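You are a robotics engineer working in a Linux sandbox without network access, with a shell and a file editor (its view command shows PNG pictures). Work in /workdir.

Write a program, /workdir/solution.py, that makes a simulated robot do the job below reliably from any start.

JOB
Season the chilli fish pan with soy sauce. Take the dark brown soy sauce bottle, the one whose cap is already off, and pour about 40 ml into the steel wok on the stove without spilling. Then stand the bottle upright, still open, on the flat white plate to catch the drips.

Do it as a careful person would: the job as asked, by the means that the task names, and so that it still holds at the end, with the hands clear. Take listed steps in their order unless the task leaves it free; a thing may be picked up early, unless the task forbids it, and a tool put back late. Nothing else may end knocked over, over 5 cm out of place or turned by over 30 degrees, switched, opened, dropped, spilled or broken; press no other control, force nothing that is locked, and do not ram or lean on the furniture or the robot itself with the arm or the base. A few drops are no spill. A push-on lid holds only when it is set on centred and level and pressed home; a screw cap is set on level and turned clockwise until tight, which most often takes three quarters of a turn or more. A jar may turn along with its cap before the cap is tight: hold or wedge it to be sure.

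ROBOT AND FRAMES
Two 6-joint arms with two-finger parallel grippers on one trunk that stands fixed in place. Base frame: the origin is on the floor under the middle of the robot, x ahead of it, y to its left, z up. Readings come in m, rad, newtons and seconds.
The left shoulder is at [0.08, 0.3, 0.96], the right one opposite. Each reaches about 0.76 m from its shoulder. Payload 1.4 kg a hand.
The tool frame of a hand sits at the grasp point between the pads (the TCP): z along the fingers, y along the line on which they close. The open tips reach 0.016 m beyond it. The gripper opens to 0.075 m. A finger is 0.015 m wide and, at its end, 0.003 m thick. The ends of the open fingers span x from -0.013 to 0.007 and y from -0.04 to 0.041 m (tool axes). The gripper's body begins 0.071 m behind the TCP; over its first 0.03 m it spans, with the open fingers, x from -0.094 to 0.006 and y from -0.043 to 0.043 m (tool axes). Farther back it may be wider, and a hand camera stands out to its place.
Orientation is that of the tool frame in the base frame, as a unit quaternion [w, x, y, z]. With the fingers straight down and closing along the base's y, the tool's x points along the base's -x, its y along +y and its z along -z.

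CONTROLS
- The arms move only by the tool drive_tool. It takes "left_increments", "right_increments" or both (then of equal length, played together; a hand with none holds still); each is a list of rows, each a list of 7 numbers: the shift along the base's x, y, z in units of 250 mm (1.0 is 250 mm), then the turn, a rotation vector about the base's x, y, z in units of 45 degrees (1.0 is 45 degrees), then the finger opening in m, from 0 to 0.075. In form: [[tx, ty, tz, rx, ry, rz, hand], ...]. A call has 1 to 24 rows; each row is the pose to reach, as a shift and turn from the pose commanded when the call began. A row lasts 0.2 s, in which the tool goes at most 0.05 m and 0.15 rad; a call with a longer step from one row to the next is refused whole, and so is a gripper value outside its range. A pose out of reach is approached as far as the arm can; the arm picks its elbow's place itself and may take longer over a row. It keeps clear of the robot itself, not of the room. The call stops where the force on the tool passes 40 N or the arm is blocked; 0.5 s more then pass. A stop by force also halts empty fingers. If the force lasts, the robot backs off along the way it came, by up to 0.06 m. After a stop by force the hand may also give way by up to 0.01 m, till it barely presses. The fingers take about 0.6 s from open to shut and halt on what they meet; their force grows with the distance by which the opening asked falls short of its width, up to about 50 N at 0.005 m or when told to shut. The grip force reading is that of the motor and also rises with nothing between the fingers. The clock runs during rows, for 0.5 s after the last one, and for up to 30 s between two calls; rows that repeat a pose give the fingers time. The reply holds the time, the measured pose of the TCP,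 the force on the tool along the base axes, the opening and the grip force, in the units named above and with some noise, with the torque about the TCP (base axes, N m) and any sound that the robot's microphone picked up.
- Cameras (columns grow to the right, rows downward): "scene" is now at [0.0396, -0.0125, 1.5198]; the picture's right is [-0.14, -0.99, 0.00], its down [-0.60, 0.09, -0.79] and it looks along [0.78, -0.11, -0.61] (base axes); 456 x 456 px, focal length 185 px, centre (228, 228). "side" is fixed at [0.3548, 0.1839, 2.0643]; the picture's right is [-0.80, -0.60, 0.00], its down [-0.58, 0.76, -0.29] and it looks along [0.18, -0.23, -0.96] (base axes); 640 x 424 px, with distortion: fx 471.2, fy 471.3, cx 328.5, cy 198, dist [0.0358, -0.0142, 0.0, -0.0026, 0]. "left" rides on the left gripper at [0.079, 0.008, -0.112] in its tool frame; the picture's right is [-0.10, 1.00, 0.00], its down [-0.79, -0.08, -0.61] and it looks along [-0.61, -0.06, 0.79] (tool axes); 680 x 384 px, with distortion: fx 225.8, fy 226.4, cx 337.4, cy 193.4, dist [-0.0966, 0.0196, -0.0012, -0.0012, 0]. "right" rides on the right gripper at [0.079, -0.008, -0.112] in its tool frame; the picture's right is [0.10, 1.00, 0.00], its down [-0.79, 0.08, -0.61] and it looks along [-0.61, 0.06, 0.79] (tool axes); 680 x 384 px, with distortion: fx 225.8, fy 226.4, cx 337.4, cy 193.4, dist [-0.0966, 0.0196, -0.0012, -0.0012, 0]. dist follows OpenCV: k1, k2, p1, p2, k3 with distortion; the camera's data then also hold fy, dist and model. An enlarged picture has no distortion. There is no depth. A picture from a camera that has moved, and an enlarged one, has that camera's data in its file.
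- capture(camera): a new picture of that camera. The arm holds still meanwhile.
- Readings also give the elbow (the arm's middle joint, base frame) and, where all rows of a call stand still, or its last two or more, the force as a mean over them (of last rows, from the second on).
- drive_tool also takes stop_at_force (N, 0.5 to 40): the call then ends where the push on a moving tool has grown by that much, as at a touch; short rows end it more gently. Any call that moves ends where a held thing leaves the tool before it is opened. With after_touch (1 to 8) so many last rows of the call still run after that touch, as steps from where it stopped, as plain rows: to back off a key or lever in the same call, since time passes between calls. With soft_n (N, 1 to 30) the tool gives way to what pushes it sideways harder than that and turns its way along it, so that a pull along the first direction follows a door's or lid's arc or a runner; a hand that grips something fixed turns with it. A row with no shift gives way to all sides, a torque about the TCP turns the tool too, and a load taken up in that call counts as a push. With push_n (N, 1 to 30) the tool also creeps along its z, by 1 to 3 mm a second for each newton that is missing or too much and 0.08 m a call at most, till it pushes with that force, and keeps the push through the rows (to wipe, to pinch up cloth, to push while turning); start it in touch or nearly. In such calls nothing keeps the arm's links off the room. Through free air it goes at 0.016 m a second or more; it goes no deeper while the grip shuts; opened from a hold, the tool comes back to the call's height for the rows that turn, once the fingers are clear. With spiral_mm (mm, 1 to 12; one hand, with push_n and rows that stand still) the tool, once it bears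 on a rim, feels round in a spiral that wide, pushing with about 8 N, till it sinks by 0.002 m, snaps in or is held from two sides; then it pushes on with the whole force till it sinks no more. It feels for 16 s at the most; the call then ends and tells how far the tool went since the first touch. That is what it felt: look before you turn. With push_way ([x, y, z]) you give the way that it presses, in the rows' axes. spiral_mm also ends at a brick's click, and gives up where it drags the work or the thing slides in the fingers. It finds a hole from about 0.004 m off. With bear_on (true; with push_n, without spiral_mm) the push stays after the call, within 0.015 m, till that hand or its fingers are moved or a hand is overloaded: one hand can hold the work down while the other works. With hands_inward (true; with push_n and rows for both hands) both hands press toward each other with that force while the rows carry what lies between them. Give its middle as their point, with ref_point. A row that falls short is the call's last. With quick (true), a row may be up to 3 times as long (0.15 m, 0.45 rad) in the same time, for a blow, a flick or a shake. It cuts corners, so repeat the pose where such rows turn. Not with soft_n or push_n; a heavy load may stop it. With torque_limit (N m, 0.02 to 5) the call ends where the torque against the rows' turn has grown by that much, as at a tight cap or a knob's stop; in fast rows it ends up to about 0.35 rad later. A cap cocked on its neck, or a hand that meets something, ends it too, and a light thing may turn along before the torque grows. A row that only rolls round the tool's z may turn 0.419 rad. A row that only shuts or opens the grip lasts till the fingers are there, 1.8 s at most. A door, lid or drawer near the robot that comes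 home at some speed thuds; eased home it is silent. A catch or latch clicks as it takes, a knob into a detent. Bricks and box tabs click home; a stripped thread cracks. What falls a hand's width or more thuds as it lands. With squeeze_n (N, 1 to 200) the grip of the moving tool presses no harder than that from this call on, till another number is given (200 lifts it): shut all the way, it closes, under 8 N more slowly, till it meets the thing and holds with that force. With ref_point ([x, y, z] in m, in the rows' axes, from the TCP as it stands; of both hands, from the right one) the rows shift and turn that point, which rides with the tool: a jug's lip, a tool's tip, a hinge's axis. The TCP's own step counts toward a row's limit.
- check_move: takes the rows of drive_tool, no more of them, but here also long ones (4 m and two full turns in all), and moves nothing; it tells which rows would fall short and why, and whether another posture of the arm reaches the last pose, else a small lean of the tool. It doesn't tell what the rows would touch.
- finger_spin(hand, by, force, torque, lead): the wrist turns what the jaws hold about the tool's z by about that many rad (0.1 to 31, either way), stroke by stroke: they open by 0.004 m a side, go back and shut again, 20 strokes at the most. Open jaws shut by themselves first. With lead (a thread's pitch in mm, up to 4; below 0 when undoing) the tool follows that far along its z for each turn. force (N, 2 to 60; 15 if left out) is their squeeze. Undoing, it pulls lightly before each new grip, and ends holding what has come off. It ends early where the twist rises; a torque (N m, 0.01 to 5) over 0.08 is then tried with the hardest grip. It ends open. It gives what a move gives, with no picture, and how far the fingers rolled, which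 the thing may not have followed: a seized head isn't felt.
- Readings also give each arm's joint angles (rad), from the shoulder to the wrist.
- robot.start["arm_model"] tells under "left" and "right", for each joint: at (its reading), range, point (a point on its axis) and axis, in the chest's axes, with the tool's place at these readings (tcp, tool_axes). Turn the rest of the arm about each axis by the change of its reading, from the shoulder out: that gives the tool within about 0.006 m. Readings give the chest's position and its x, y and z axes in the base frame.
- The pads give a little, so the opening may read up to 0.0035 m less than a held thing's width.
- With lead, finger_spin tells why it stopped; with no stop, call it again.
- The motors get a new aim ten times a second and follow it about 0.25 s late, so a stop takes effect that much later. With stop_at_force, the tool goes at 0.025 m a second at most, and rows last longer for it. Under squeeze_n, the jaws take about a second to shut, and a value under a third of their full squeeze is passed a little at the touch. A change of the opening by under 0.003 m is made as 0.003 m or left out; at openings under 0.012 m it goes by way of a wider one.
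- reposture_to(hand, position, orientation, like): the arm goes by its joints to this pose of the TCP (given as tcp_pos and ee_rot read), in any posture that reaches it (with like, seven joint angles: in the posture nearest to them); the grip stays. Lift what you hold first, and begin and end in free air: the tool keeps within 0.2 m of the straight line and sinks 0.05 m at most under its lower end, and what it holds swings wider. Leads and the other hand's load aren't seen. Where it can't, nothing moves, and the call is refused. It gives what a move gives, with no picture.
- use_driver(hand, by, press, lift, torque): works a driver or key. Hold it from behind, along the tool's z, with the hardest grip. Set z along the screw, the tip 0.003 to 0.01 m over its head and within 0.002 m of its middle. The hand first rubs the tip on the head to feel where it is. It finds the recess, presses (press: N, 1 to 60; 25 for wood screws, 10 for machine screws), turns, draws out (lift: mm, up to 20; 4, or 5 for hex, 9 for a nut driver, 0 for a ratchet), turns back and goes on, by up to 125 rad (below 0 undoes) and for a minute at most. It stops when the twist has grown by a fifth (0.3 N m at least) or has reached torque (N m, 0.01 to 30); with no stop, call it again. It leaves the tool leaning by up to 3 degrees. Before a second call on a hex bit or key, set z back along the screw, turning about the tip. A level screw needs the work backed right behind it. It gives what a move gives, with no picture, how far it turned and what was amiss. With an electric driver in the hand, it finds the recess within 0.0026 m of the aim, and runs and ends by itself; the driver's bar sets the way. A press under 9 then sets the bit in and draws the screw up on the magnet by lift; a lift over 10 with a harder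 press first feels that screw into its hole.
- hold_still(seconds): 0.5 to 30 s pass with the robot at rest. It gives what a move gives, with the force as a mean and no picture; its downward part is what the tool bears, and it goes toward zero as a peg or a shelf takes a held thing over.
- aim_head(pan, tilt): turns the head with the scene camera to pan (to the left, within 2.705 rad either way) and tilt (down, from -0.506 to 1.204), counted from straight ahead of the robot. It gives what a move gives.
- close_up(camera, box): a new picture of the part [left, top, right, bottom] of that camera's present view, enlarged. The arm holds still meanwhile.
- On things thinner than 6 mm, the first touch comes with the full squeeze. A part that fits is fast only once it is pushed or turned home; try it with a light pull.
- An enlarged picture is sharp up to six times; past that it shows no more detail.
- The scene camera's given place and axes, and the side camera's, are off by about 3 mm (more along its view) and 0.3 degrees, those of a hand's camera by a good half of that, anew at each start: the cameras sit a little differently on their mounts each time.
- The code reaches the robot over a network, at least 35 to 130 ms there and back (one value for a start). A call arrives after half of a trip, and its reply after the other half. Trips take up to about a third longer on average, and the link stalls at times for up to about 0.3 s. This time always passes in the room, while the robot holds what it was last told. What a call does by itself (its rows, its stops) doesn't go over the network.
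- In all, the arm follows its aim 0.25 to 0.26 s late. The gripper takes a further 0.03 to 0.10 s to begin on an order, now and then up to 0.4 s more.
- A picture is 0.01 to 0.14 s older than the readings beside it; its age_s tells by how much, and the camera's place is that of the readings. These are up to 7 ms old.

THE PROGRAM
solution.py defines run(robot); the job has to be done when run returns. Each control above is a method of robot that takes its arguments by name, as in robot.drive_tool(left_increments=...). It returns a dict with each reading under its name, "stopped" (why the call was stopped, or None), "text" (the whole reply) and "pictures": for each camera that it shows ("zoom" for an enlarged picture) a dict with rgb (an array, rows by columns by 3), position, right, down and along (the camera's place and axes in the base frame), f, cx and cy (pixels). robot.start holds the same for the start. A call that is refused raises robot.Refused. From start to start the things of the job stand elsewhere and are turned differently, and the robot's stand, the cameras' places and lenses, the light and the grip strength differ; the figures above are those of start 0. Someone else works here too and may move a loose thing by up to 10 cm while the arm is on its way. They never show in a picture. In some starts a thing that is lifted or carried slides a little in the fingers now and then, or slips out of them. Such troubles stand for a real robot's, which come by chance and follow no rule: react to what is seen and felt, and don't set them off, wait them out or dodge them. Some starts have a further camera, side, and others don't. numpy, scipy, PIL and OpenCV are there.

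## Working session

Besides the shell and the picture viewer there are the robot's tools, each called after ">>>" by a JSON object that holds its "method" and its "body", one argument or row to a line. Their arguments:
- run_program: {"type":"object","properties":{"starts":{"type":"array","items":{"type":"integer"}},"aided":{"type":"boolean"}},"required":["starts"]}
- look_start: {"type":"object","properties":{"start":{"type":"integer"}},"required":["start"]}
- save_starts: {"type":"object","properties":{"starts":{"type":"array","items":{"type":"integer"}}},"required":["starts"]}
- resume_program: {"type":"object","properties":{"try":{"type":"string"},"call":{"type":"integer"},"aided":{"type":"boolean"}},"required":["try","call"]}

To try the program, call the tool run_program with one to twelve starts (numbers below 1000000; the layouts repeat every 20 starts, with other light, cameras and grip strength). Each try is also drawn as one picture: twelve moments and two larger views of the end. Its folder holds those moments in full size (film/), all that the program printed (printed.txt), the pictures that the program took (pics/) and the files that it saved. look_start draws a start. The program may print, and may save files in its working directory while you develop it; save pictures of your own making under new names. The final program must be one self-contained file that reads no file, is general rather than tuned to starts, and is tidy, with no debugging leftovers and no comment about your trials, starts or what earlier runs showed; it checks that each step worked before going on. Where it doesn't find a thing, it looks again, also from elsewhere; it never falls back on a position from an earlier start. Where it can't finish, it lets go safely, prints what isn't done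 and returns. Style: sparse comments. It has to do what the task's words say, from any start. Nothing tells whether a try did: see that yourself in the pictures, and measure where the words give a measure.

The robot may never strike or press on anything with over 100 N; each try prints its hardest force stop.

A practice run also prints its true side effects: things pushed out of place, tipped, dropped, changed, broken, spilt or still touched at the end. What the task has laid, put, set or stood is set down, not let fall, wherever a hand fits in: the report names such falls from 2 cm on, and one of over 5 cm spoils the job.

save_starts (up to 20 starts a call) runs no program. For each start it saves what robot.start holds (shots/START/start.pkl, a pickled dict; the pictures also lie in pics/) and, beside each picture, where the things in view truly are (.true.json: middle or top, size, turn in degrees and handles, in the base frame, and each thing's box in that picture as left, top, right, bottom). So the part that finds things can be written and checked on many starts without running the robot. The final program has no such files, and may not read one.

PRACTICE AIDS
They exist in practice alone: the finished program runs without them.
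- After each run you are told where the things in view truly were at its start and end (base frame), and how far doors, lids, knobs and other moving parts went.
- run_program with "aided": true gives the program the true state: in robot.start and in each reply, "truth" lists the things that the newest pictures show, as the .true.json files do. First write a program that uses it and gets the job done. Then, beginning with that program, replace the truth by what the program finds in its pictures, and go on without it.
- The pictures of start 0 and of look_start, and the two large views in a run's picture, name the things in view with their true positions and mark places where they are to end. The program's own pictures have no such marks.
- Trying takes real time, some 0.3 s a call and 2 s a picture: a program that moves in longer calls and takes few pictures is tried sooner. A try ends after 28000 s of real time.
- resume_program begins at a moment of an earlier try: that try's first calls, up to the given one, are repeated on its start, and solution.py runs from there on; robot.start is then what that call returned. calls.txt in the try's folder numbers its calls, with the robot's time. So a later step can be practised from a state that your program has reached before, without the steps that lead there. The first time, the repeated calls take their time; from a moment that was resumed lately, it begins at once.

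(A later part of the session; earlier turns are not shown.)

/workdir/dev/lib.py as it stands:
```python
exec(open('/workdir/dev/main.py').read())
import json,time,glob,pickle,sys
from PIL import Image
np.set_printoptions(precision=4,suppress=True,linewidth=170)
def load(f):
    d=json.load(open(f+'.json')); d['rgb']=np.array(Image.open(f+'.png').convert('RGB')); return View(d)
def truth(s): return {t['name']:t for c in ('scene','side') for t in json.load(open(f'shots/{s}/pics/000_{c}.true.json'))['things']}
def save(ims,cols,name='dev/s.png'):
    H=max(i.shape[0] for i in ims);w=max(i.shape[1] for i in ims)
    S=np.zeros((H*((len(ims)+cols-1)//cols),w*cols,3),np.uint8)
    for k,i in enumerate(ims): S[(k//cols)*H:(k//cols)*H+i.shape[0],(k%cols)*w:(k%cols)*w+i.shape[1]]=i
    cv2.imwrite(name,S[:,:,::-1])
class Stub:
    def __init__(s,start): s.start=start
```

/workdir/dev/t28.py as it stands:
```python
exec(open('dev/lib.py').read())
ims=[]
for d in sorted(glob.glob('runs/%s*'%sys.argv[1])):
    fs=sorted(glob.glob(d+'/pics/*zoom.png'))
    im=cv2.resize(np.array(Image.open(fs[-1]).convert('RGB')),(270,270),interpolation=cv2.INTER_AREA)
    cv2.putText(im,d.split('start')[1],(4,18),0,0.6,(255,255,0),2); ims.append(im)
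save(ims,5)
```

>>> {"method": "run_program", "body": {
  "starts": [150,151,152,153,154,155,156,157,158,159]
}}

```text
start 150: the program ran to its end; ended at 135 s after 161 calls; force stops 0; side effects: none; picture: runs/031_start150/film.png
truly, at the start (base frame, m): soy sauce bottle middle [0.349, 0.224, 0.994], turned -70.0 degrees; steel kadai middle [0.672, -0.06, 1.076], turned -89.0 degrees; serving plate middle [0.581, 0.273, 0.92], turned -164.0 degrees; back right burner knob middle [0.522, -0.338, 0.954], turned to 0.0 degrees (shut 0.0, open 170.0); back left burner knob middle [0.522, -0.205, 0.954], turned to 0.0 degrees (shut 0.0, open 170.0); front right burner knob middle [0.522, -0.471, 0.954], turned to 0.0 degrees (shut 0.0, open 170.0); bottle cap middle [0.5, 0.5, 0.918], turned -90.0 degrees; front left burner knob middle [0.522, -0.072, 0.954], turned to 0.0 degrees (shut 0.0, open 170.0); tablespoon middle [0.48, 0.7, 0.919], turned -90.0 degrees; igniter button middle [0.54, -0.007, 0.951], slid to -0.0 (shut 0.0, open 0.006); pan support middle [0.667, -0.375, 1.012], turned -41.0 degrees; small burner head middle [0.667, -0.375, 1.008], turned -40.0 degrees; top drawer unit drawer middle [0.562, 0.435, 0.779], slid to 0.0 (shut 0.0, open 0.475); steel skimmer middle [0.608, -0.115, 1.103], turned -142.0 degrees
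truly, at the end (base frame, m): soy sauce bottle middle [0.583, 0.275, 1.0], turned -58.0 degrees; steel kadai middle [0.672, -0.06, 1.076], turned -89.0 degrees; serving plate middle [0.581, 0.273, 0.92], turned -164.0 degrees; back right burner knob middle [0.522, -0.338, 0.954], turned to 0.0 degrees (shut 0.0, open 170.0); back left burner knob middle [0.522, -0.205, 0.954], turned to 0.0 degrees (shut 0.0, open 170.0); front right burner knob middle [0.522, -0.471, 0.954], turned to 0.0 degrees (shut 0.0, open 170.0); front left burner knob middle [0.522, -0.072, 0.954], turned to 0.0 degrees (shut 0.0, open 170.0); igniter button middle [0.54, -0.007, 0.951], slid to -0.0 (shut 0.0, open 0.006); bottle cap middle [0.5, 0.5, 0.918], turned -90.0 degrees; pan support middle [0.667, -0.375, 1.012], turned -41.0 degrees; small burner head middle [0.667, -0.375, 1.008], turned -40.0 degrees; steel skimmer middle [0.608, -0.115, 1.103], turned -142.0 degrees
truly, parts that move: back right burner knob turns from 0 (shut) to 170 (open) degrees: 0 at the start, 0 to 0 on the way, 0 at the end; back left burner knob turns from 0 (shut) to 170 (open) degrees: 0 at the start, 0 to 0 on the way, 0 at the end; front right burner knob turns from 0 (shut) to 170 (open) degrees: 0 at the start, 0 to 0 on the way, 0 at the end; front left burner knob turns from 0 (shut) to 170 (open) degrees: 0 at the start, 0 to 0 on the way, 0 at the end; igniter button slides from 0 (shut) to 6 (open) mm: -0 at the start, -0 to -0 on the way, -0 at the end; top drawer unit drawer slides from 0 (shut) to 475 (open) mm: 0 at the start, 0 to 0 on the way, 0 at the end
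Poured 40 of 123 ml.
Done: the bottle stands open on the plate.

start 151: the program ran to its end; ended at 127 s after 146 calls; force stops 0; side effects: none; picture: runs/031_start151/film.png
truly, at the start (base frame, m): soy sauce bottle middle [0.39, 0.256, 0.994], turned 76.0 degrees; steel kadai middle [0.672, -0.06, 1.076], turned -89.0 degrees; serving plate middle [0.584, 0.267, 0.92], turned -87.0 degrees; back right burner knob middle [0.522, -0.338, 0.954], turned to 0.0 degrees (shut 0.0, open 170.0); back left burner knob middle [0.522, -0.205, 0.954], turned to 0.0 degrees (shut 0.0, open 170.0); front right burner knob middle [0.522, -0.471, 0.954], turned to 0.0 degrees (shut 0.0, open 170.0); bottle cap middle [0.5, 0.5, 0.918], turned -90.0 degrees; front left burner knob middle [0.522, -0.072, 0.954], turned to 0.0 degrees (shut 0.0, open 170.0); tablespoon middle [0.48, 0.7, 0.919], turned -90.0 degrees; igniter button middle [0.54, -0.007, 0.951], slid to -0.0 (shut 0.0, open 0.006); pan support middle [0.667, -0.375, 1.012], turned -41.0 degrees; small burner head middle [0.667, -0.375, 1.008], turned -40.0 degrees; top drawer unit drawer middle [0.562, 0.435, 0.779], slid to 0.0 (shut 0.0, open 0.475); steel skimmer middle [0.608, -0.115, 1.103], turned -142.0 degrees
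truly, at the end (base frame, m): soy sauce bottle middle [0.586, 0.266, 1.0], turned 79.0 degrees; steel kadai middle [0.672, -0.06, 1.076], turned -89.0 degrees; serving plate middle [0.584, 0.267, 0.92], turned -87.0 degrees; back right burner knob middle [0.522, -0.338, 0.954], turned to 0.0 degrees (shut 0.0, open 170.0); back left burner knob middle [0.522, -0.205, 0.954], turned to 0.0 degrees (shut 0.0, open 170.0); front right burner knob middle [0.522, -0.471, 0.954], turned to 0.0 degrees (shut 0.0, open 170.0); front left burner knob middle [0.522, -0.072, 0.954], turned to 0.0 degrees (shut 0.0, open 170.0); igniter button middle [0.54, -0.007, 0.951], slid to -0.0 (shut 0.0, open 0.006); bottle cap middle [0.5, 0.5, 0.918], turned -90.0 degrees; pan support middle [0.667, -0.375, 1.012], turned -41.0 degrees; small burner head middle [0.667, -0.375, 1.008], turned -40.0 degrees; steel skimmer middle [0.608, -0.115, 1.103], turned -142.0 degrees
truly, parts that move: back right burner knob turns from 0 (shut) to 170 (open) degrees: 0 at the start, 0 to 0 on the way, 0 at the end; back left burner knob turns from 0 (shut) to 170 (open) degrees: 0 at the start, 0 to 0 on the way, 0 at the end; front right burner knob turns from 0 (shut) to 170 (open) degrees: 0 at the start, 0 to 0 on the way, 0 at the end; front left burner knob turns from 0 (shut) to 170 (open) degrees: 0 at the start, 0 to 0 on the way, 0 at the end; igniter button slides from 0 (shut) to 6 (open) mm: -0 at the start, -0 to -0 on the way, -0 at the end; top drawer unit drawer slides from 0 (shut) to 475 (open) mm: 0 at the start, 0 to 0 on the way, 0 at the end; second drawer unit drawer slides from 0 (shut) to 475 (open) mm: 0 at the start, 0 to 0 on the way, 0 at the end
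Poured 40 of 95 ml.
Done: the bottle stands open on the plate.

start 152: the program ran to its end; ended at 123 s after 153 calls; force stops 0; side effects: none; picture: runs/031_start152/film.png
truly, at the start (base frame, m): soy sauce bottle middle [0.537, -0.042, 0.994], turned 179.0 degrees; steel kadai middle [0.468, -0.482, 1.076], turned -134.0 degrees; serving plate middle [0.597, -0.209, 0.92], turned 41.0 degrees; front left burner knob middle [0.354, -0.385, 0.954], turned to 0.0 degrees (shut 0.0, open 170.0); igniter button middle [0.413, -0.352, 0.951], slid to -0.0 (shut 0.0, open 0.006); back left burner knob middle [0.259, -0.479, 0.954], turned to 0.0 degrees (shut 0.0, open 170.0); steel skimmer middle [0.383, -0.476, 1.103], turned 173.0 degrees; large burner head middle [0.468, -0.482, 1.008], turned -60.0 degrees; pan support middle [0.468, -0.482, 1.012], turned -88.0 degrees; back right burner knob middle [0.165, -0.573, 0.954], turned to 0.0 degrees (shut 0.0, open 170.0); small burner head middle [0.242, -0.702, 1.008], turned -85.0 degrees; pan support middle [0.242, -0.702, 1.012], turned -86.0 degrees; gas stove middle [0.455, -0.683, 0.958], turned -135.0 degrees; chopped garlic bowl middle [0.707, -0.361, 0.929], turned -135.0 degrees; front right burner knob middle [0.071, -0.667, 0.954], turned to 0.0 degrees (shut 0.0, open 170.0)
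truly, at the end (base frame, m): soy sauce bottle middle [0.601, -0.205, 1.0], turned 149.0 degrees; steel kadai middle [0.468, -0.482, 1.076], turned -134.0 degrees; serving plate middle [0.597, -0.209, 0.92], turned 41.0 degrees; front left burner knob middle [0.354, -0.385, 0.954], turned to 0.0 degrees (shut 0.0, open 170.0); steel skimmer middle [0.383, -0.476, 1.103], turned 173.0 degrees; back left burner knob middle [0.259, -0.479, 0.954], turned to 0.0 degrees (shut 0.0, open 170.0); pan support middle [0.468, -0.482, 1.012], turned -88.0 degrees; back right burner knob middle [0.165, -0.573, 0.954], turned to 0.0 degrees (shut 0.0, open 170.0)
truly, parts that move: front left burner knob turns from 0 (shut) to 170 (open) degrees: 0 at the start, 0 to 0 on the way, 0 at the end; igniter button slides from 0 (shut) to 6 (open) mm: -0 at the start, -0 to -0 on the way, -0 at the end; back left burner knob turns from 0 (shut) to 170 (open) degrees: 0 at the start, 0 to 0 on the way, 0 at the end; back right burner knob turns from 0 (shut) to 170 (open) degrees: 0 at the start, 0 to 0 on the way, 0 at the end; front right burner knob turns from 0 (shut) to 170 (open) degrees: 0 at the start, 0 to 0 on the way, 0 at the end; top drawer unit drawer slides from 0 (shut) to 475 (open) mm: 0 at the start, 0 to 0 on the way, 0 at the end; second drawer unit drawer slides from 0 (shut) to 475 (open) mm: 0 at the start, 0 to 0 on the way, 0 at the end
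Poured 42 of 90 ml.
Done: the bottle stands open on the plate.

start 153: the program ran to its end; ended at 137 s after 175 calls; force stops 0; side effects: none; picture: runs/031_start153/film.png
truly, at the start (base frame, m): soy sauce bottle middle [0.43, 0.14, 0.994], turned -84.0 degrees; steel kadai middle [0.672, -0.11, 1.076], turned -89.0 degrees; serving plate middle [0.6, 0.15, 0.92], turned -90.0 degrees; back left burner knob middle [0.522, -0.255, 0.954], turned to 0.0 degrees (shut 0.0, open 170.0); back right burner knob middle [0.522, -0.388, 0.954], turned to 0.0 degrees (shut 0.0, open 170.0); bottle cap middle [0.5, 0.45, 0.918], turned -90.0 degrees; front left burner knob middle [0.522, -0.122, 0.954], turned to 0.0 degrees (shut 0.0, open 170.0); tablespoon middle [0.48, 0.65, 0.919], turned -90.0 degrees; front right burner knob middle [0.522, -0.521, 0.954], turned to 0.0 degrees (shut 0.0, open 170.0); igniter button middle [0.54, -0.057, 0.951], slid to -0.0 (shut 0.0, open 0.006); pan support middle [0.667, -0.425, 1.012], turned -41.0 degrees; small burner head middle [0.667, -0.425, 1.008], turned -40.0 degrees; steel skimmer middle [0.608, -0.165, 1.103], turned -142.0 degrees; top drawer unit drawer middle [0.562, 0.385, 0.779], slid to 0.0 (shut 0.0, open 0.475); pan support middle [0.672, -0.11, 1.012], turned -43.0 degrees; large burner head middle [0.672, -0.11, 1.008], turned -15.0 degrees
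truly, at the end (base frame, m): soy sauce bottle middle [0.592, 0.147, 1.0], turned -88.0 degrees; steel kadai middle [0.672, -0.11, 1.076], turned -89.0 degrees; serving plate middle [0.6, 0.15, 0.92], turned -90.0 degrees; back left burner knob middle [0.522, -0.255, 0.954], turned to 0.0 degrees (shut 0.0, open 170.0); back right burner knob middle [0.522, -0.388, 0.954], turned to 0.0 degrees (shut 0.0, open 170.0); front left burner knob middle [0.522, -0.122, 0.954], turned to 0.0 degrees (shut 0.0, open 170.0); front right burner knob middle [0.522, -0.521, 0.954], turned to 0.0 degrees (shut 0.0, open 170.0); igniter button middle [0.54, -0.057, 0.951], slid to -0.0 (shut 0.0, open 0.006); pan support middle [0.667, -0.425, 1.012], turned -41.0 degrees; small burner head middle [0.667, -0.425, 1.008], turned -40.0 degrees; steel skimmer middle [0.608, -0.165, 1.103], turned -142.0 degrees; pan support middle [0.672, -0.11, 1.012], turned -43.0 degrees; large burner head middle [0.672, -0.11, 1.008], turned -15.0 degrees
truly, parts that move: back left burner knob turns from 0 (shut) to 170 (open) degrees: 0 at the start, 0 to 0 on the way, 0 at the end; back right burner knob turns from 0 (shut) to 170 (open) degrees: 0 at the start, 0 to 0 on the way, 0 at the end; front left burner knob turns from 0 (shut) to 170 (open) degrees: 0 at the start, 0 to 0 on the way, 0 at the end; front right burner knob turns from 0 (shut) to 170 (open) degrees: 0 at the start, 0 to 0 on the way, 0 at the end; igniter button slides from 0 (shut) to 6 (open) mm: -0 at the start, -0 to -0 on the way, -0 at the end; top drawer unit drawer slides from 0 (shut) to 475 (open) mm: 0 at the start, 0 to 0 on the way, 0 at the end
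Poured 41 of 119 ml.
Done: the bottle stands open on the plate.

start 154: the program ran to its end; ended at 129 s after 159 calls; force stops 0; side effects: none; picture: runs/031_start154/film.png
truly, at the start (base frame, m): soy sauce bottle middle [0.415, 0.263, 0.994], turned 61.0 degrees; steel kadai middle [0.672, -0.06, 1.076], turned -89.0 degrees; serving plate middle [0.591, 0.291, 0.92], turned -86.0 degrees; back right burner knob middle [0.522, -0.338, 0.954], turned to 0.0 degrees (shut 0.0, open 170.0); back left burner knob middle [0.522, -0.205, 0.954], turned to 0.0 degrees (shut 0.0, open 170.0); front right burner knob middle [0.522, -0.471, 0.954], turned to 0.0 degrees (shut 0.0, open 170.0); bottle cap middle [0.5, 0.5, 0.918], turned -90.0 degrees; front left burner knob middle [0.522, -0.072, 0.954], turned to 0.0 degrees (shut 0.0, open 170.0); tablespoon middle [0.48, 0.7, 0.919], turned -90.0 degrees; igniter button middle [0.54, -0.007, 0.951], slid to -0.0 (shut 0.0, open 0.006); pan support middle [0.667, -0.375, 1.012], turned -41.0 degrees; small burner head middle [0.667, -0.375, 1.008], turned -40.0 degrees; top drawer unit drawer middle [0.562, 0.435, 0.779], slid to 0.0 (shut 0.0, open 0.475); steel skimmer middle [0.608, -0.115, 1.103], turned -142.0 degrees
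truly, at the end (base frame, m): soy sauce bottle middle [0.587, 0.289, 1.0], turned 66.0 degrees; steel kadai middle [0.672, -0.06, 1.076], turned -89.0 degrees; serving plate middle [0.591, 0.291, 0.92], turned -86.0 degrees; back right burner knob middle [0.522, -0.338, 0.954], turned to 0.0 degrees (shut 0.0, open 170.0); back left burner knob middle [0.522, -0.205, 0.954], turned to 0.0 degrees (shut 0.0, open 170.0); front right burner knob middle [0.522, -0.471, 0.954], turned to 0.0 degrees (shut 0.0, open 170.0); front left burner knob middle [0.522, -0.072, 0.954], turned to 0.0 degrees (shut 0.0, open 170.0); bottle cap middle [0.5, 0.5, 0.918], turned -90.0 degrees; igniter button middle [0.54, -0.007, 0.951], slid to -0.0 (shut 0.0, open 0.006); pan support middle [0.667, -0.375, 1.012], turned -41.0 degrees; small burner head middle [0.667, -0.375, 1.008], turned -40.0 degrees; steel skimmer middle [0.608, -0.115, 1.103], turned -142.0 degrees
truly, parts that move: back right burner knob turns from 0 (shut) to 170 (open) degrees: 0 at the start, 0 to 0 on the way, 0 at the end; back left burner knob turns from 0 (shut) to 170 (open) degrees: 0 at the start, 0 to 0 on the way, 0 at the end; front right burner knob turns from 0 (shut) to 170 (open) degrees: 0 at the start, 0 to 0 on the way, 0 at the end; front left burner knob turns from 0 (shut) to 170 (open) degrees: 0 at the start, 0 to 0 on the way, 0 at the end; igniter button slides from 0 (shut) to 6 (open) mm: -0 at the start, -0 to -0 on the way, -0 at the end; top drawer unit drawer slides from 0 (shut) to 475 (open) mm: 0 at the start, 0 to 0 on the way, 0 at the end; second drawer unit drawer slides from 0 (shut) to 475 (open) mm: 0 at the start, 0 to 0 on the way, 0 at the end
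Poured 41 of 119 ml.
Done: the bottle stands open on the plate.

start 155: the program ran to its end; ended at 148 s after 179 calls; force stops 0; side effects: none; picture: runs/031_start155/film.png
truly, at the start (base frame, m): soy sauce bottle middle [0.384, 0.184, 0.994], turned -177.0 degrees; steel kadai middle [0.672, -0.06, 1.076], turned -89.0 degrees; serving plate middle [0.6, 0.2, 0.92], turned -90.0 degrees; back right burner knob middle [0.522, -0.338, 0.954], turned to 0.0 degrees (shut 0.0, open 170.0); back left burner knob middle [0.522, -0.205, 0.954], turned to 0.0 degrees (shut 0.0, open 170.0); front right burner knob middle [0.522, -0.471, 0.954], turned to 0.0 degrees (shut 0.0, open 170.0); bottle cap middle [0.5, 0.5, 0.918], turned -90.0 degrees; front left burner knob middle [0.522, -0.072, 0.954], turned to 0.0 degrees (shut 0.0, open 170.0); tablespoon middle [0.48, 0.7, 0.919], turned -90.0 degrees; pan support middle [0.667, -0.375, 1.012], turned -41.0 degrees; small burner head middle [0.667, -0.375, 1.008], turned -40.0 degrees; top drawer unit drawer middle [0.562, 0.435, 0.779], slid to 0.0 (shut 0.0, open 0.475); steel skimmer middle [0.608, -0.115, 1.103], turned -142.0 degrees
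truly, at the end (base frame, m): soy sauce bottle middle [0.599, 0.198, 1.0], turned -174.0 degrees; steel kadai middle [0.672, -0.06, 1.076], turned -89.0 degrees; serving plate middle [0.6, 0.2, 0.92], turned -90.0 degrees; back right burner knob middle [0.522, -0.338, 0.954], turned to 0.0 degrees (shut 0.0, open 170.0); back left burner knob middle [0.522, -0.205, 0.954], turned to 0.0 degrees (shut 0.0, open 170.0); front right burner knob middle [0.522, -0.471, 0.954], turned to 0.0 degrees (shut 0.0, open 170.0); front left burner knob middle [0.522, -0.072, 0.954], turned to 0.0 degrees (shut 0.0, open 170.0); pan support middle [0.667, -0.375, 1.012], turned -41.0 degrees; small burner head middle [0.667, -0.375, 1.008], turned -40.0 degrees; bottle cap middle [0.5, 0.5, 0.918], turned -90.0 degrees; steel skimmer middle [0.608, -0.115, 1.103], turned -142.0 degrees
truly, parts that move: back right burner knob turns from 0 (shut) to 170 (open) degrees: 0 at the start, 0 to 0 on the way, 0 at the end; back left burner knob turns from 0 (shut) to 170 (open) degrees: 0 at the start, 0 to 0 on the way, 0 at the end; front right burner knob turns from 0 (shut) to 170 (open) degrees: 0 at the start, 0 to 0 on the way, 0 at the end; front left burner knob turns from 0 (shut) to 170 (open) degrees: 0 at the start, 0 to 0 on the way, 0 at the end; top drawer unit drawer slides from 0 (shut) to 475 (open) mm: 0 at the start, 0 to 0 on the way, 0 at the end; igniter button slides from 0 (shut) to 6 (open) mm: -0 at the start, -0 to -0 on the way, -0 at the end
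The bottle slid in the fingers; taking it anew.
Poured 42 of 118 ml.
Done: the bottle stands open on the plate.

start 156: the program ran to its end; ended at 138 s after 156 calls; force stops 0; side effects: none; picture: runs/031_start156/film.png
truly, at the start (base frame, m): soy sauce bottle middle [0.564, -0.063, 0.994], turned 65.0 degrees; steel kadai middle [0.503, -0.447, 1.076], turned -134.0 degrees; serving plate middle [0.678, -0.165, 0.92], turned -137.0 degrees; front left burner knob middle [0.389, -0.349, 0.954], turned to 0.0 degrees (shut 0.0, open 170.0); back left burner knob middle [0.295, -0.443, 0.954], turned to 0.0 degrees (shut 0.0, open 170.0); igniter button middle [0.448, -0.316, 0.951], slid to -0.0 (shut 0.0, open 0.006); steel skimmer middle [0.419, -0.44, 1.103], turned 173.0 degrees; large burner head middle [0.503, -0.447, 1.008], turned -60.0 degrees; pan support middle [0.503, -0.447, 1.012], turned -88.0 degrees; back right burner knob middle [0.201, -0.537, 0.954], turned to 0.0 degrees (shut 0.0, open 170.0); small burner head middle [0.278, -0.666, 1.008], turned -85.0 degrees; pan support middle [0.278, -0.666, 1.012], turned -86.0 degrees; gas stove middle [0.491, -0.648, 0.958], turned -135.0 degrees; front right burner knob middle [0.107, -0.631, 0.954], turned to 0.0 degrees (shut 0.0, open 170.0); chopped garlic bowl middle [0.742, -0.325, 0.929], turned -135.0 degrees
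truly, at the end (base frame, m): soy sauce bottle middle [0.679, -0.163, 1.0], turned 40.0 degrees; steel kadai middle [0.503, -0.447, 1.076], turned -134.0 degrees; serving plate middle [0.678, -0.165, 0.92], turned -137.0 degrees; front left burner knob middle [0.389, -0.349, 0.954], turned to 0.0 degrees (shut 0.0, open 170.0); steel skimmer middle [0.419, -0.44, 1.103], turned 173.0 degrees; back left burner knob middle [0.295, -0.443, 0.954], turned to 0.0 degrees (shut 0.0, open 170.0); pan support middle [0.503, -0.447, 1.012], turned -88.0 degrees; back right burner knob middle [0.201, -0.537, 0.954], turned to 0.0 degrees (shut 0.0, open 170.0)
truly, parts that move: front left burner knob turns from 0 (shut) to 170 (open) degrees: 0 at the start, 0 to 0 on the way, 0 at the end; back left burner knob turns from 0 (shut) to 170 (open) degrees: 0 at the start, 0 to 0 on the way, 0 at the end; igniter button slides from 0 (shut) to 6 (open) mm: -0 at the start, -0 to -0 on the way, -0 at the end; back right burner knob turns from 0 (shut) to 170 (open) degrees: 0 at the start, 0 to 0 on the way, 0 at the end; front right burner knob turns from 0 (shut) to 170 (open) degrees: 0 at the start, 0 to 0 on the way, 0 at the end; top drawer unit drawer slides from 0 (shut) to 475 (open) mm: 0 at the start, 0 to 0 on the way, 0 at the end; second drawer unit drawer slides from 0 (shut) to 475 (open) mm: 0 at the start, 0 to 0 on the way, 0 at the end
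Poured 39 of 98 ml.
Done: the bottle stands open on the plate.

start 157: the program ran to its end; ended at 146 s after 182 calls; force stops 0; side effects: none; picture: runs/031_start157/film.png
truly, at the start (base frame, m): soy sauce bottle middle [0.465, -0.095, 0.994], turned 169.0 degrees; steel kadai middle [0.503, -0.518, 1.076], turned -134.0 degrees; serving plate middle [0.636, -0.283, 0.92], turned -135.0 degrees; front left burner knob middle [0.389, -0.42, 0.954], turned to 0.0 degrees (shut 0.0, open 170.0); igniter button middle [0.448, -0.387, 0.951], slid to -0.0 (shut 0.0, open 0.006); back left burner knob middle [0.295, -0.514, 0.954], turned to 0.0 degrees (shut 0.0, open 170.0); pan support middle [0.503, -0.518, 1.012], turned -88.0 degrees; steel skimmer middle [0.419, -0.511, 1.103], turned 173.0 degrees; back right burner knob middle [0.201, -0.608, 0.954], turned to 0.0 degrees (shut 0.0, open 170.0)
truly, at the end (base frame, m): soy sauce bottle middle [0.642, -0.276, 1.0], turned 116.0 degrees; steel kadai middle [0.503, -0.518, 1.076], turned -134.0 degrees; serving plate middle [0.636, -0.283, 0.92], turned -135.0 degrees; front left burner knob middle [0.389, -0.42, 0.954], turned to 0.0 degrees (shut 0.0, open 170.0); steel skimmer middle [0.419, -0.511, 1.103], turned 173.0 degrees; back left burner knob middle [0.295, -0.514, 0.954], turned to 0.0 degrees (shut 0.0, open 170.0); pan support middle [0.503, -0.518, 1.012], turned -88.0 degrees; back right burner knob middle [0.201, -0.608, 0.954], turned to 0.0 degrees (shut 0.0, open 170.0)
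truly, parts that move: front left burner knob turns from 0 (shut) to 170 (open) degrees: 0 at the start, 0 to 0 on the way, 0 at the end; igniter button slides from 0 (shut) to 6 (open) mm: -0 at the start, -0 to -0 on the way, -0 at the end; back left burner knob turns from 0 (shut) to 170 (open) degrees: 0 at the start, 0 to 0 on the way, 0 at the end; back right burner knob turns from 0 (shut) to 170 (open) degrees: 0 at the start, 0 to 0 on the way, 0 at the end; top drawer unit drawer slides from 0 (shut) to 475 (open) mm: 0 at the start, 0 to 0 on the way, 0 at the end
The bottle slid in the fingers; taking it anew.
Poured 40 of 112 ml.
Done: the bottle stands open on the plate.

start 158: the program ran to its end; ended at 126 s after 149 calls; force stops 0; side effects: none; picture: runs/031_start158/film.png
truly, at the start (base frame, m): soy sauce bottle middle [0.354, 0.179, 0.994], turned 96.0 degrees; steel kadai middle [0.672, -0.06, 1.076], turned -89.0 degrees; serving plate middle [0.584, 0.269, 0.92], turned 74.0 degrees; back right burner knob middle [0.522, -0.338, 0.954], turned to 0.0 degrees (shut 0.0, open 170.0); back left burner knob middle [0.522, -0.205, 0.954], turned to 0.0 degrees (shut 0.0, open 170.0); front right burner knob middle [0.522, -0.471, 0.954], turned to 0.0 degrees (shut 0.0, open 170.0); bottle cap middle [0.5, 0.5, 0.918], turned -90.0 degrees; front left burner knob middle [0.522, -0.072, 0.954], turned to 0.0 degrees (shut 0.0, open 170.0); tablespoon middle [0.48, 0.7, 0.919], turned -90.0 degrees; igniter button middle [0.54, -0.007, 0.951], slid to -0.0 (shut 0.0, open 0.006); pan support middle [0.667, -0.375, 1.012], turned -41.0 degrees; small burner head middle [0.667, -0.375, 1.008], turned -40.0 degrees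; top drawer unit drawer middle [0.562, 0.435, 0.779], slid to 0.0 (shut 0.0, open 0.475); steel skimmer middle [0.608, -0.115, 1.103], turned -142.0 degrees
truly, at the end (base frame, m): soy sauce bottle middle [0.585, 0.267, 1.0], turned 115.0 degrees; steel kadai middle [0.672, -0.06, 1.076], turned -89.0 degrees; serving plate middle [0.584, 0.269, 0.92], turned 74.0 degrees; back right burner knob middle [0.522, -0.338, 0.954], turned to 0.0 degrees (shut 0.0, open 170.0); back left burner knob middle [0.522, -0.205, 0.954], turned to 0.0 degrees (shut 0.0, open 170.0); front right burner knob middle [0.522, -0.471, 0.954], turned to 0.0 degrees (shut 0.0, open 170.0); front left burner knob middle [0.522, -0.072, 0.954], turned to 0.0 degrees (shut 0.0, open 170.0); igniter button middle [0.54, -0.007, 0.951], slid to -0.0 (shut 0.0, open 0.006); pan support middle [0.667, -0.375, 1.012], turned -41.0 degrees; small burner head middle [0.667, -0.375, 1.008], turned -40.0 degrees; bottle cap middle [0.5, 0.5, 0.918], turned -90.0 degrees; steel skimmer middle [0.608, -0.115, 1.103], turned -142.0 degrees
truly, parts that move: back right burner knob turns from 0 (shut) to 170 (open) degrees: 0 at the start, 0 to 0 on the way, 0 at the end; back left burner knob turns from 0 (shut) to 170 (open) degrees: 0 at the start, 0 to 0 on the way, 0 at the end; front right burner knob turns from 0 (shut) to 170 (open) degrees: 0 at the start, 0 to 0 on the way, 0 at the end; front left burner knob turns from 0 (shut) to 170 (open) degrees: 0 at the start, 0 to 0 on the way, 0 at the end; igniter button slides from 0 (shut) to 6 (open) mm: -0 at the start, -0 to -0 on the way, -0 at the end; top drawer unit drawer slides from 0 (shut) to 475 (open) mm: 0 at the start, 0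 to 0 on the way, 0 at the end
Poured 42 of 97 ml.
Done: the bottle stands open on the plate.

start 159: the program ran to its end; ended at 183 s after 200 calls; force stops 0; side effects: none; picture: runs/031_start159/film.png
truly, at the start (base frame, m): soy sauce bottle middle [0.386, 0.163, 0.994], turned 139.0 degrees; steel kadai middle [0.672, -0.11, 1.076], turned -89.0 degrees; serving plate middle [0.581, 0.212, 0.92], turned 93.0 degrees; back left burner knob middle [0.522, -0.255, 0.954], turned to 0.0 degrees (shut 0.0, open 170.0); back right burner knob middle [0.522, -0.388, 0.954], turned to 0.0 degrees (shut 0.0, open 170.0); bottle cap middle [0.5, 0.45, 0.918], turned -90.0 degrees; front left burner knob middle [0.522, -0.122, 0.954], turned to 0.0 degrees (shut 0.0, open 170.0); tablespoon middle [0.48, 0.65, 0.919], turned -90.0 degrees; front right burner knob middle [0.522, -0.521, 0.954], turned to 0.0 degrees (shut 0.0, open 170.0); igniter button middle [0.54, -0.057, 0.951], slid to -0.0 (shut 0.0, open 0.006); pan support middle [0.667, -0.425, 1.012], turned -41.0 degrees; small burner head middle [0.667, -0.425, 1.008], turned -40.0 degrees; steel skimmer middle [0.608, -0.165, 1.103], turned -142.0 degrees; top drawer unit drawer middle [0.562, 0.385, 0.779], slid to 0.0 (shut 0.0, open 0.475); pan support middle [0.672, -0.11, 1.012], turned -43.0 degrees; large burner head middle [0.672, -0.11, 1.008], turned -15.0 degrees
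truly, at the end (base frame, m): soy sauce bottle middle [0.581, 0.211, 1.0], turned 150.0 degrees; steel kadai middle [0.672, -0.11, 1.076], turned -89.0 degrees; serving plate middle [0.581, 0.212, 0.92], turned 93.0 degrees; back left burner knob middle [0.522, -0.255, 0.954], turned to 0.0 degrees (shut 0.0, open 170.0); back right burner knob middle [0.522, -0.388, 0.954], turned to 0.0 degrees (shut 0.0, open 170.0); front left burner knob middle [0.522, -0.122, 0.954], turned to 0.0 degrees (shut 0.0, open 170.0); front right burner knob middle [0.522, -0.521, 0.954], turned to 0.0 degrees (shut 0.0, open 170.0); igniter button middle [0.54, -0.057, 0.951], slid to -0.0 (shut 0.0, open 0.006); pan support middle [0.667, -0.425, 1.012], turned -41.0 degrees; small burner head middle [0.667, -0.425, 1.008], turned -40.0 degrees; steel skimmer middle [0.608, -0.165, 1.103], turned -142.0 degrees; pan support middle [0.672, -0.11, 1.012], turned -43.0 degrees; large burner head middle [0.672, -0.11, 1.008], turned -15.0 degrees
truly, parts that move: back left burner knob turns from 0 (shut) to 170 (open) degrees: 0 at the start, 0 to 0 on the way, 0 at the end; back right burner knob turns from 0 (shut) to 170 (open) degrees: 0 at the start, 0 to 0 on the way, 0 at the end; front left burner knob turns from 0 (shut) to 170 (open) degrees: 0 at the start, 0 to 0 on the way, 0 at the end; front right burner knob turns from 0 (shut) to 170 (open) degrees: 0 at the start, 0 to 0 on the way, 0 at the end; igniter button slides from 0 (shut) to 6 (open) mm: -0 at the start, -0 to -0 on the way, -0 at the end; top drawer unit drawer slides from 0 (shut) to 475 (open) mm: 0 at the start, 0 to 0 on the way, 0 at the end
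The bottle slid in the fingers; taking it anew.
The bottle slid in the fingers; taking it anew.
Poured 39 of 118 ml.
Done: the bottle stands open on the plate.
```

```bash
cd /workdir && python dev/t28.py 031; md5sum solution.py
```

```text
1dfdf008b981c24d610eec50077dfe60  solution.py
```

View /workdir/dev/s.png

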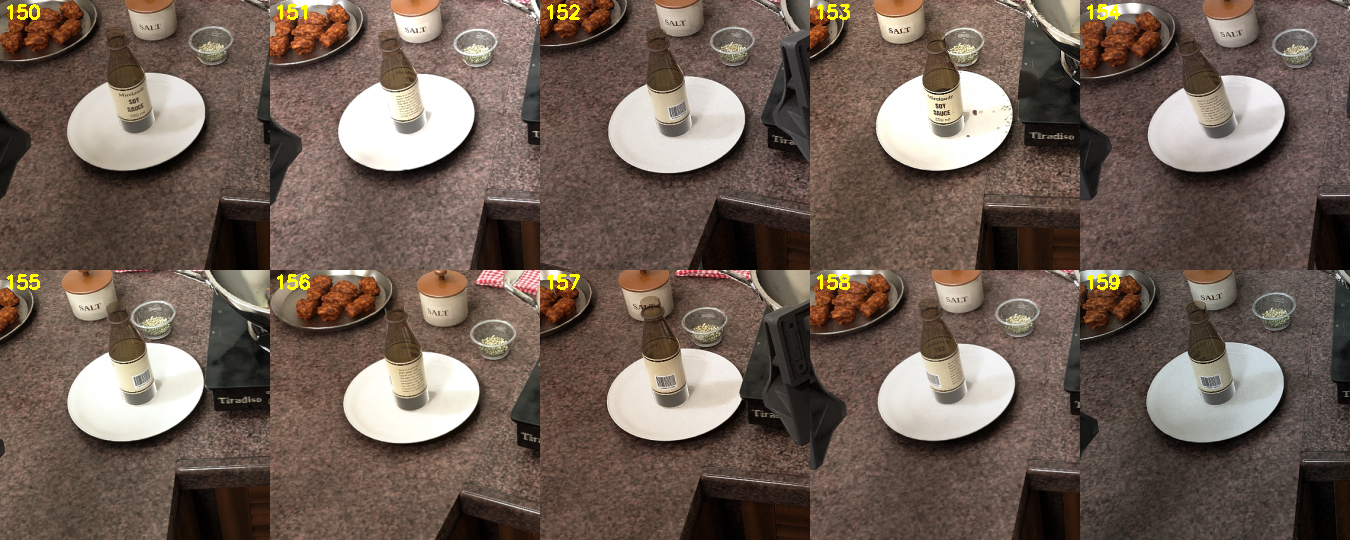

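View /workdir/runs/031_start159/film.png

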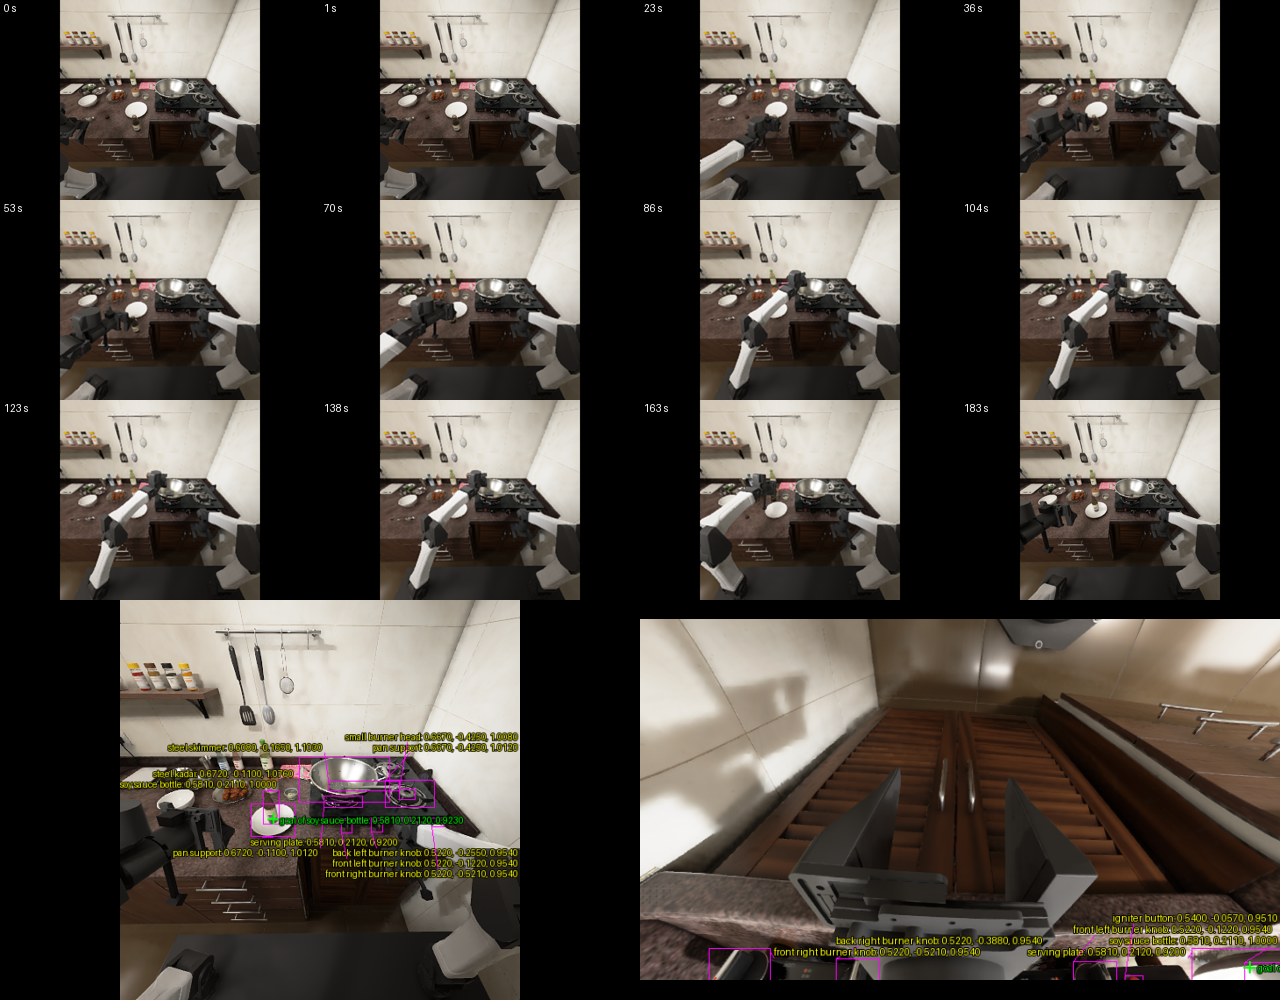

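```bash
cd /workdir && ls runs/031_start153/pics | tr '\n' ' '; echo; cat runs/031_start153/printed.txt; cut -c1-110 runs/031_start153/calls.txt | sed -n 55,150p
```

```text
000_left.json 000_left.png 000_right.json 000_right.png 000_scene.json 000_scene.png 000_side.json 000_side.png 001_scene.json 001_scene.png 002_zoom.json 002_zoom.png 003_scene.json 003_scene.png 004_zoom.json 004_zoom.png 005_scene.json 005_scene.png 006_zoom.json 006_zoom.png 010_zoom.json 010_zoom.png 011_zoom.json 011_zoom.png 013_zoom.json 013_zoom.png 015_zoom.json 015_zoom.png 018_left.json 018_left.png 020_left.json 020_left.png 022_left.json 022_left.png 024_left.json 024_left.png 027_left.json 027_left.png 029_left.json 029_left.png 034_zoom.json 034_zoom.png 035_left.json 035_left.png 039_zoom.json 039_zoom.png 040_left.json 040_left.png 042_left.json 042_left.png 043_zoom.json 043_zoom.png 047_left.json 047_left.png 048_zoom.json 048_zoom.png 051_left.json 051_left.png 052_zoom.json 052_zoom.png 055_left.json 055_left.png 056_zoom.json 056_zoom.png 060_left.json 060_left.png 061_zoom.json 061_zoom.png 064_left.json 064_left.png 065_zoom.json 065_zoom.png 069_left.json 069_left.png 070_zoom.json 070_zoom.png 073_left.json 073_left.png 074_zoom.json 074_zoom.png 079_left.json 079_left.png 080_zoom.json 080_zoom.png 083_left.json 083_left.png 084_zoom.json 084_zoom.png 088_left.json 088_left.png 089_zoom.json 089_zoom.png 091_left.json 091_left.png 092_zoom.json 092_zoom.png 096_left.json 096_left.png 097_zoom.json 097_zoom.png 099_left.json 099_left.png 100_zoom.json 100_zoom.png 103_left.json 103_left.png 104_zoom.json 104_zoom.png 107_left.json 107_left.png 108_zoom.json 108_zoom.png 111_left.json 111_left.png 112_zoom.json 112_zoom.png 114_left.json 114_left.png 115_zoom.json 115_zoom.png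 119_left.json 119_left.png 120_zoom.json 120_zoom.png 122_left.json 122_left.png 123_zoom.json 123_zoom.png 125_left.json 125_left.png 126_zoom.json 126_zoom.png 128_left.json 128_left.png 129_zoom.json 129_zoom.png 133_left.json 133_left.png 134_zoom.json 134_zoom.png 136_left.json 136_left.png 137_zoom.json 137_zoom.png 139_left.json 139_left.png 140_zoom.json 140_zoom.png 143_left.json 143_left.png 144_zoom.json 144_zoom.png 149_left.json 149_left.png 150_zoom.json 150_zoom.png 154_left.json 154_left.png 155_zoom.json 155_zoom.png 158_left.json 158_left.png 159_zoom.json 159_zoom.png 163_left.json 163_left.png 164_zoom.json 164_zoom.png 167_left.json 167_left.png 171_left.json 171_left.png 172_zoom.json 172_zoom.png 174_zoom.json 174_zoom.png 175_left.json 175_left.png 195_zoom.json 195_zoom.png 196_zoom.json 196_zoom.png 
Poured 41 of 119 ml.
Done: the bottle stands open on the plate.
55 51.5 s drive_tool
56 53.2 s hold_still
57 53.3 s capture
58 53.4 s close_up
59 54.1 s drive_tool
60 55.9 s hold_still
61 55.9 s capture
62 56.0 s close_up
63 56.8 s drive_tool
64 58.5 s hold_still
65 58.6 s capture
66 58.6 s close_up
67 59.6 s drive_tool
68 60.6 s drive_tool
69 61.9 s hold_still
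70 62.0 s capture
71 62.0 s close_up
72 63.0 s drive_tool
73 64.4 s hold_still
74 64.4 s capture
75 64.5 s close_up
76 65.5 s drive_tool
77 66.8 s hold_still
78 66.9 s capture
79 66.9 s close_up
80 68.1 s hold_still
81 68.2 s capture
82 68.2 s close_up
83 69.2 s drive_tool
84 70.6 s hold_still
85 70.6 s capture
86 70.7 s close_up
87 71.8 s hold_still
88 71.9 s capture
89 72.0 s close_up
90 72.9 s drive_tool
91 74.3 s hold_still
92 74.3 s capture
93 74.4 s close_up
94 75.6 s hold_still
95 75.6 s capture
96 75.7 s close_up
97 76.7 s drive_tool
98 78.0 s hold_still
99 78.0 s capture
100 78.1 s close_up
101 79.3 s hold_still
102 79.3 s capture
103 79.4 s close_up
104 80.4 s drive_tool
105 81.7 s hold_still
106 81.8 s capture
107 81.8 s close_up
108 83.0 s hold_still
109 83.0 s capture
110 83.1 s close_up
111 84.3 s hold_still
112 84.3 s capture
113 84.4 s close_up
114 85.6 s hold_still
115 85.6 s capture
116 85.7 s close_up
117 86.5 s drive_tool
118 87.8 s hold_still
119 87.9 s capture
120 87.9 s close_up
121 89.1 s hold_still
122 89.2 s capture
123 89.2 s close_up
124 90.4 s hold_still
125 90.4 s capture
126 90.5 s close_up
127 91.3 s drive_tool
128 92.6 s hold_still
129 92.7 s capture
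130 92.8 s close_up
131 93.7 s drive_tool
132 94.8 s drive_tool
133 96.5 s hold_still
134 96.6 s capture
135 96.7 s close_up
136 97.4 s drive_tool
137 99.2 s hold_still
138 99.2 s capture
139 99.3 s close_up
140 100.1 s drive_tool
141 101.8 s hold_still
142 101.8 s capture
143 101.9 s close_up
144 102.7 s drive_tool
145 104.4 s hold_still
146 104.5 s capture
147 104.5 s close_up
148 106.3 s drive_tool
149 108.9 s hold_still
150 108.9 s capture
```

```bash
cd /workdir && sed -n 400,1129p solution.py | grep -n "def " ; cat dev/lib.py | head -40
```

```text
11:    def __init__(self, robot):
16:    def outlooks(self, thorough):
25:    def zoom(self, camera, points):
33:    def search(self, guesses, confirm, near, thorough):
43:    def bottle(self, near=None, thorough=True):
45:        def confirm(camera, guess):
53:    def plate(self, near=None, thorough=True):
55:        def confirm(camera, guess):
64:    def wok(self, near=None, thorough=True):
66:        def confirm(camera, guess):
73:    def skimmer(self, wok):
75:        def confirm(camera, centre):
82:    def __init__(self, centre, skimmer_way):
86:    def clearance(self, balls):
100:    def __init__(self, robot, side):
118:    def q(self):
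121:    def fk(self, q):
130:    def ik(self, p, R):
142:    def in_reach(self, p, R, way=None):
148:    def azimuth(self, p):
151:    def distance(self, p):
154:    def heading(self):
158:    def posture(self, p):
162:    def placed(self, bottle, q=None):
167:    def in_tool(self, foot, axis):
171:    def balls(self, q):
180:    def learn(self, seen, foot):
184:        def misfit(x):
194:    def look(self, around=None):
205:    def note(self, reply):
219:    def take(self, bottle):
222:    def wait(self, seconds):
225:    def drive(self, poses, **options):
234:    def sweep(self, pose_at, pace, joint_step=0.0):
243:    def follow(self, path, pace=1.0):
248:    def turn_joints(self, change, pace=1.0):
252:    def settle_at(self, goal):
261:    def line(self, p, R, pace=1.0):
268:    def fingers(self, opening):
275:def park_pose(arm, azimuth, radius=PARK_R):
279:def upright_pose(bottle, foot, azimuth):
285:def carry_pose(arm, bottle, foot, azimuth, way=None):
289:def best_azimuth(arm, bottle, foot, wok):
291:    def worth(turn):
304:def plan_pour(arm, wok):
312:    def cost(q):
333:def plan_route(arm, goal, wok):
337:    def curve(knots, t):
340:    def room(q):
343:    def tilt(q):
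349:    def cost(knots):
363:    def __init__(self, robot):
369:    def run(self):
392:    def find(self, finder, near, name):
406:    def survey(self):
419:    def best_arm(self, wok=None):
421:        def rank(arm):
428:    def use(self, arm):
438:    def park(arm):
441:    def back_off(self):
448:    def rise(self):
452:    def let_go(self):
462:    def sight_bottle(self, expected):
470:    def pick_up(self):
489:    def come_over(self, azimuth):
504:    def grasp(self):
511:    def close_in(self, azimuth):
530:    def check_grip(self, for_pouring=False):
544:    def tilt(self):
547:    def reach_over_wok(self):
564:    def gauge(self, settle):
572:    def tilt_to(self, tilt, roll):
575:    def gauge_below_brim(self, ml, margins, roll):
584:    def pour(self):
594:    def dose(self, roll):
617:    def trickle(self, ml, roll):
637:    def hover(self, foot):
648:    def stand_on_plate(self):
668:    def set_down(self, spot, azimuth):
686:    def put_back(self, plate_will_do=True):
702:    def plate_is_next(self):
705:    def lies_on_plate(self, spot):
708:    def plate_covers(self, spot):
712:    def give_up(self):
722:def run(robot):
exec(open('/workdir/dev/main.py').read())
import json,time,glob,pickle,sys
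from PIL import Image
np.set_printoptions(precision=4,suppress=True,linewidth=170)
def load(f):
    d=json.load(open(f+'.json')); d['rgb']=np.array(Image.open(f+'.png').convert('RGB')); return View(d)
def truth(s): return {t['name']:t for c in ('scene','side') for t in json.load(open(f'shots/{s}/pics/000_{c}.true.json'))['things']}
def save(ims,cols,name='dev/s.png'):
    H=max(i.shape[0] for i in ims);w=max(i.shape[1] for i in ims)
    S=np.zeros((H*((len(ims)+cols-1)//cols),w*cols,3),np.uint8)
    for k,i in enumerate(ims): S[(k//cols)*H:(k//cols)*H+i.shape[0],(k%cols)*w:(k%cols)*w+i.shape[1]]=i
    cv2.imwrite(name,S[:,:,::-1])
class Stub:
    def __init__(s,start): s.start=start
```

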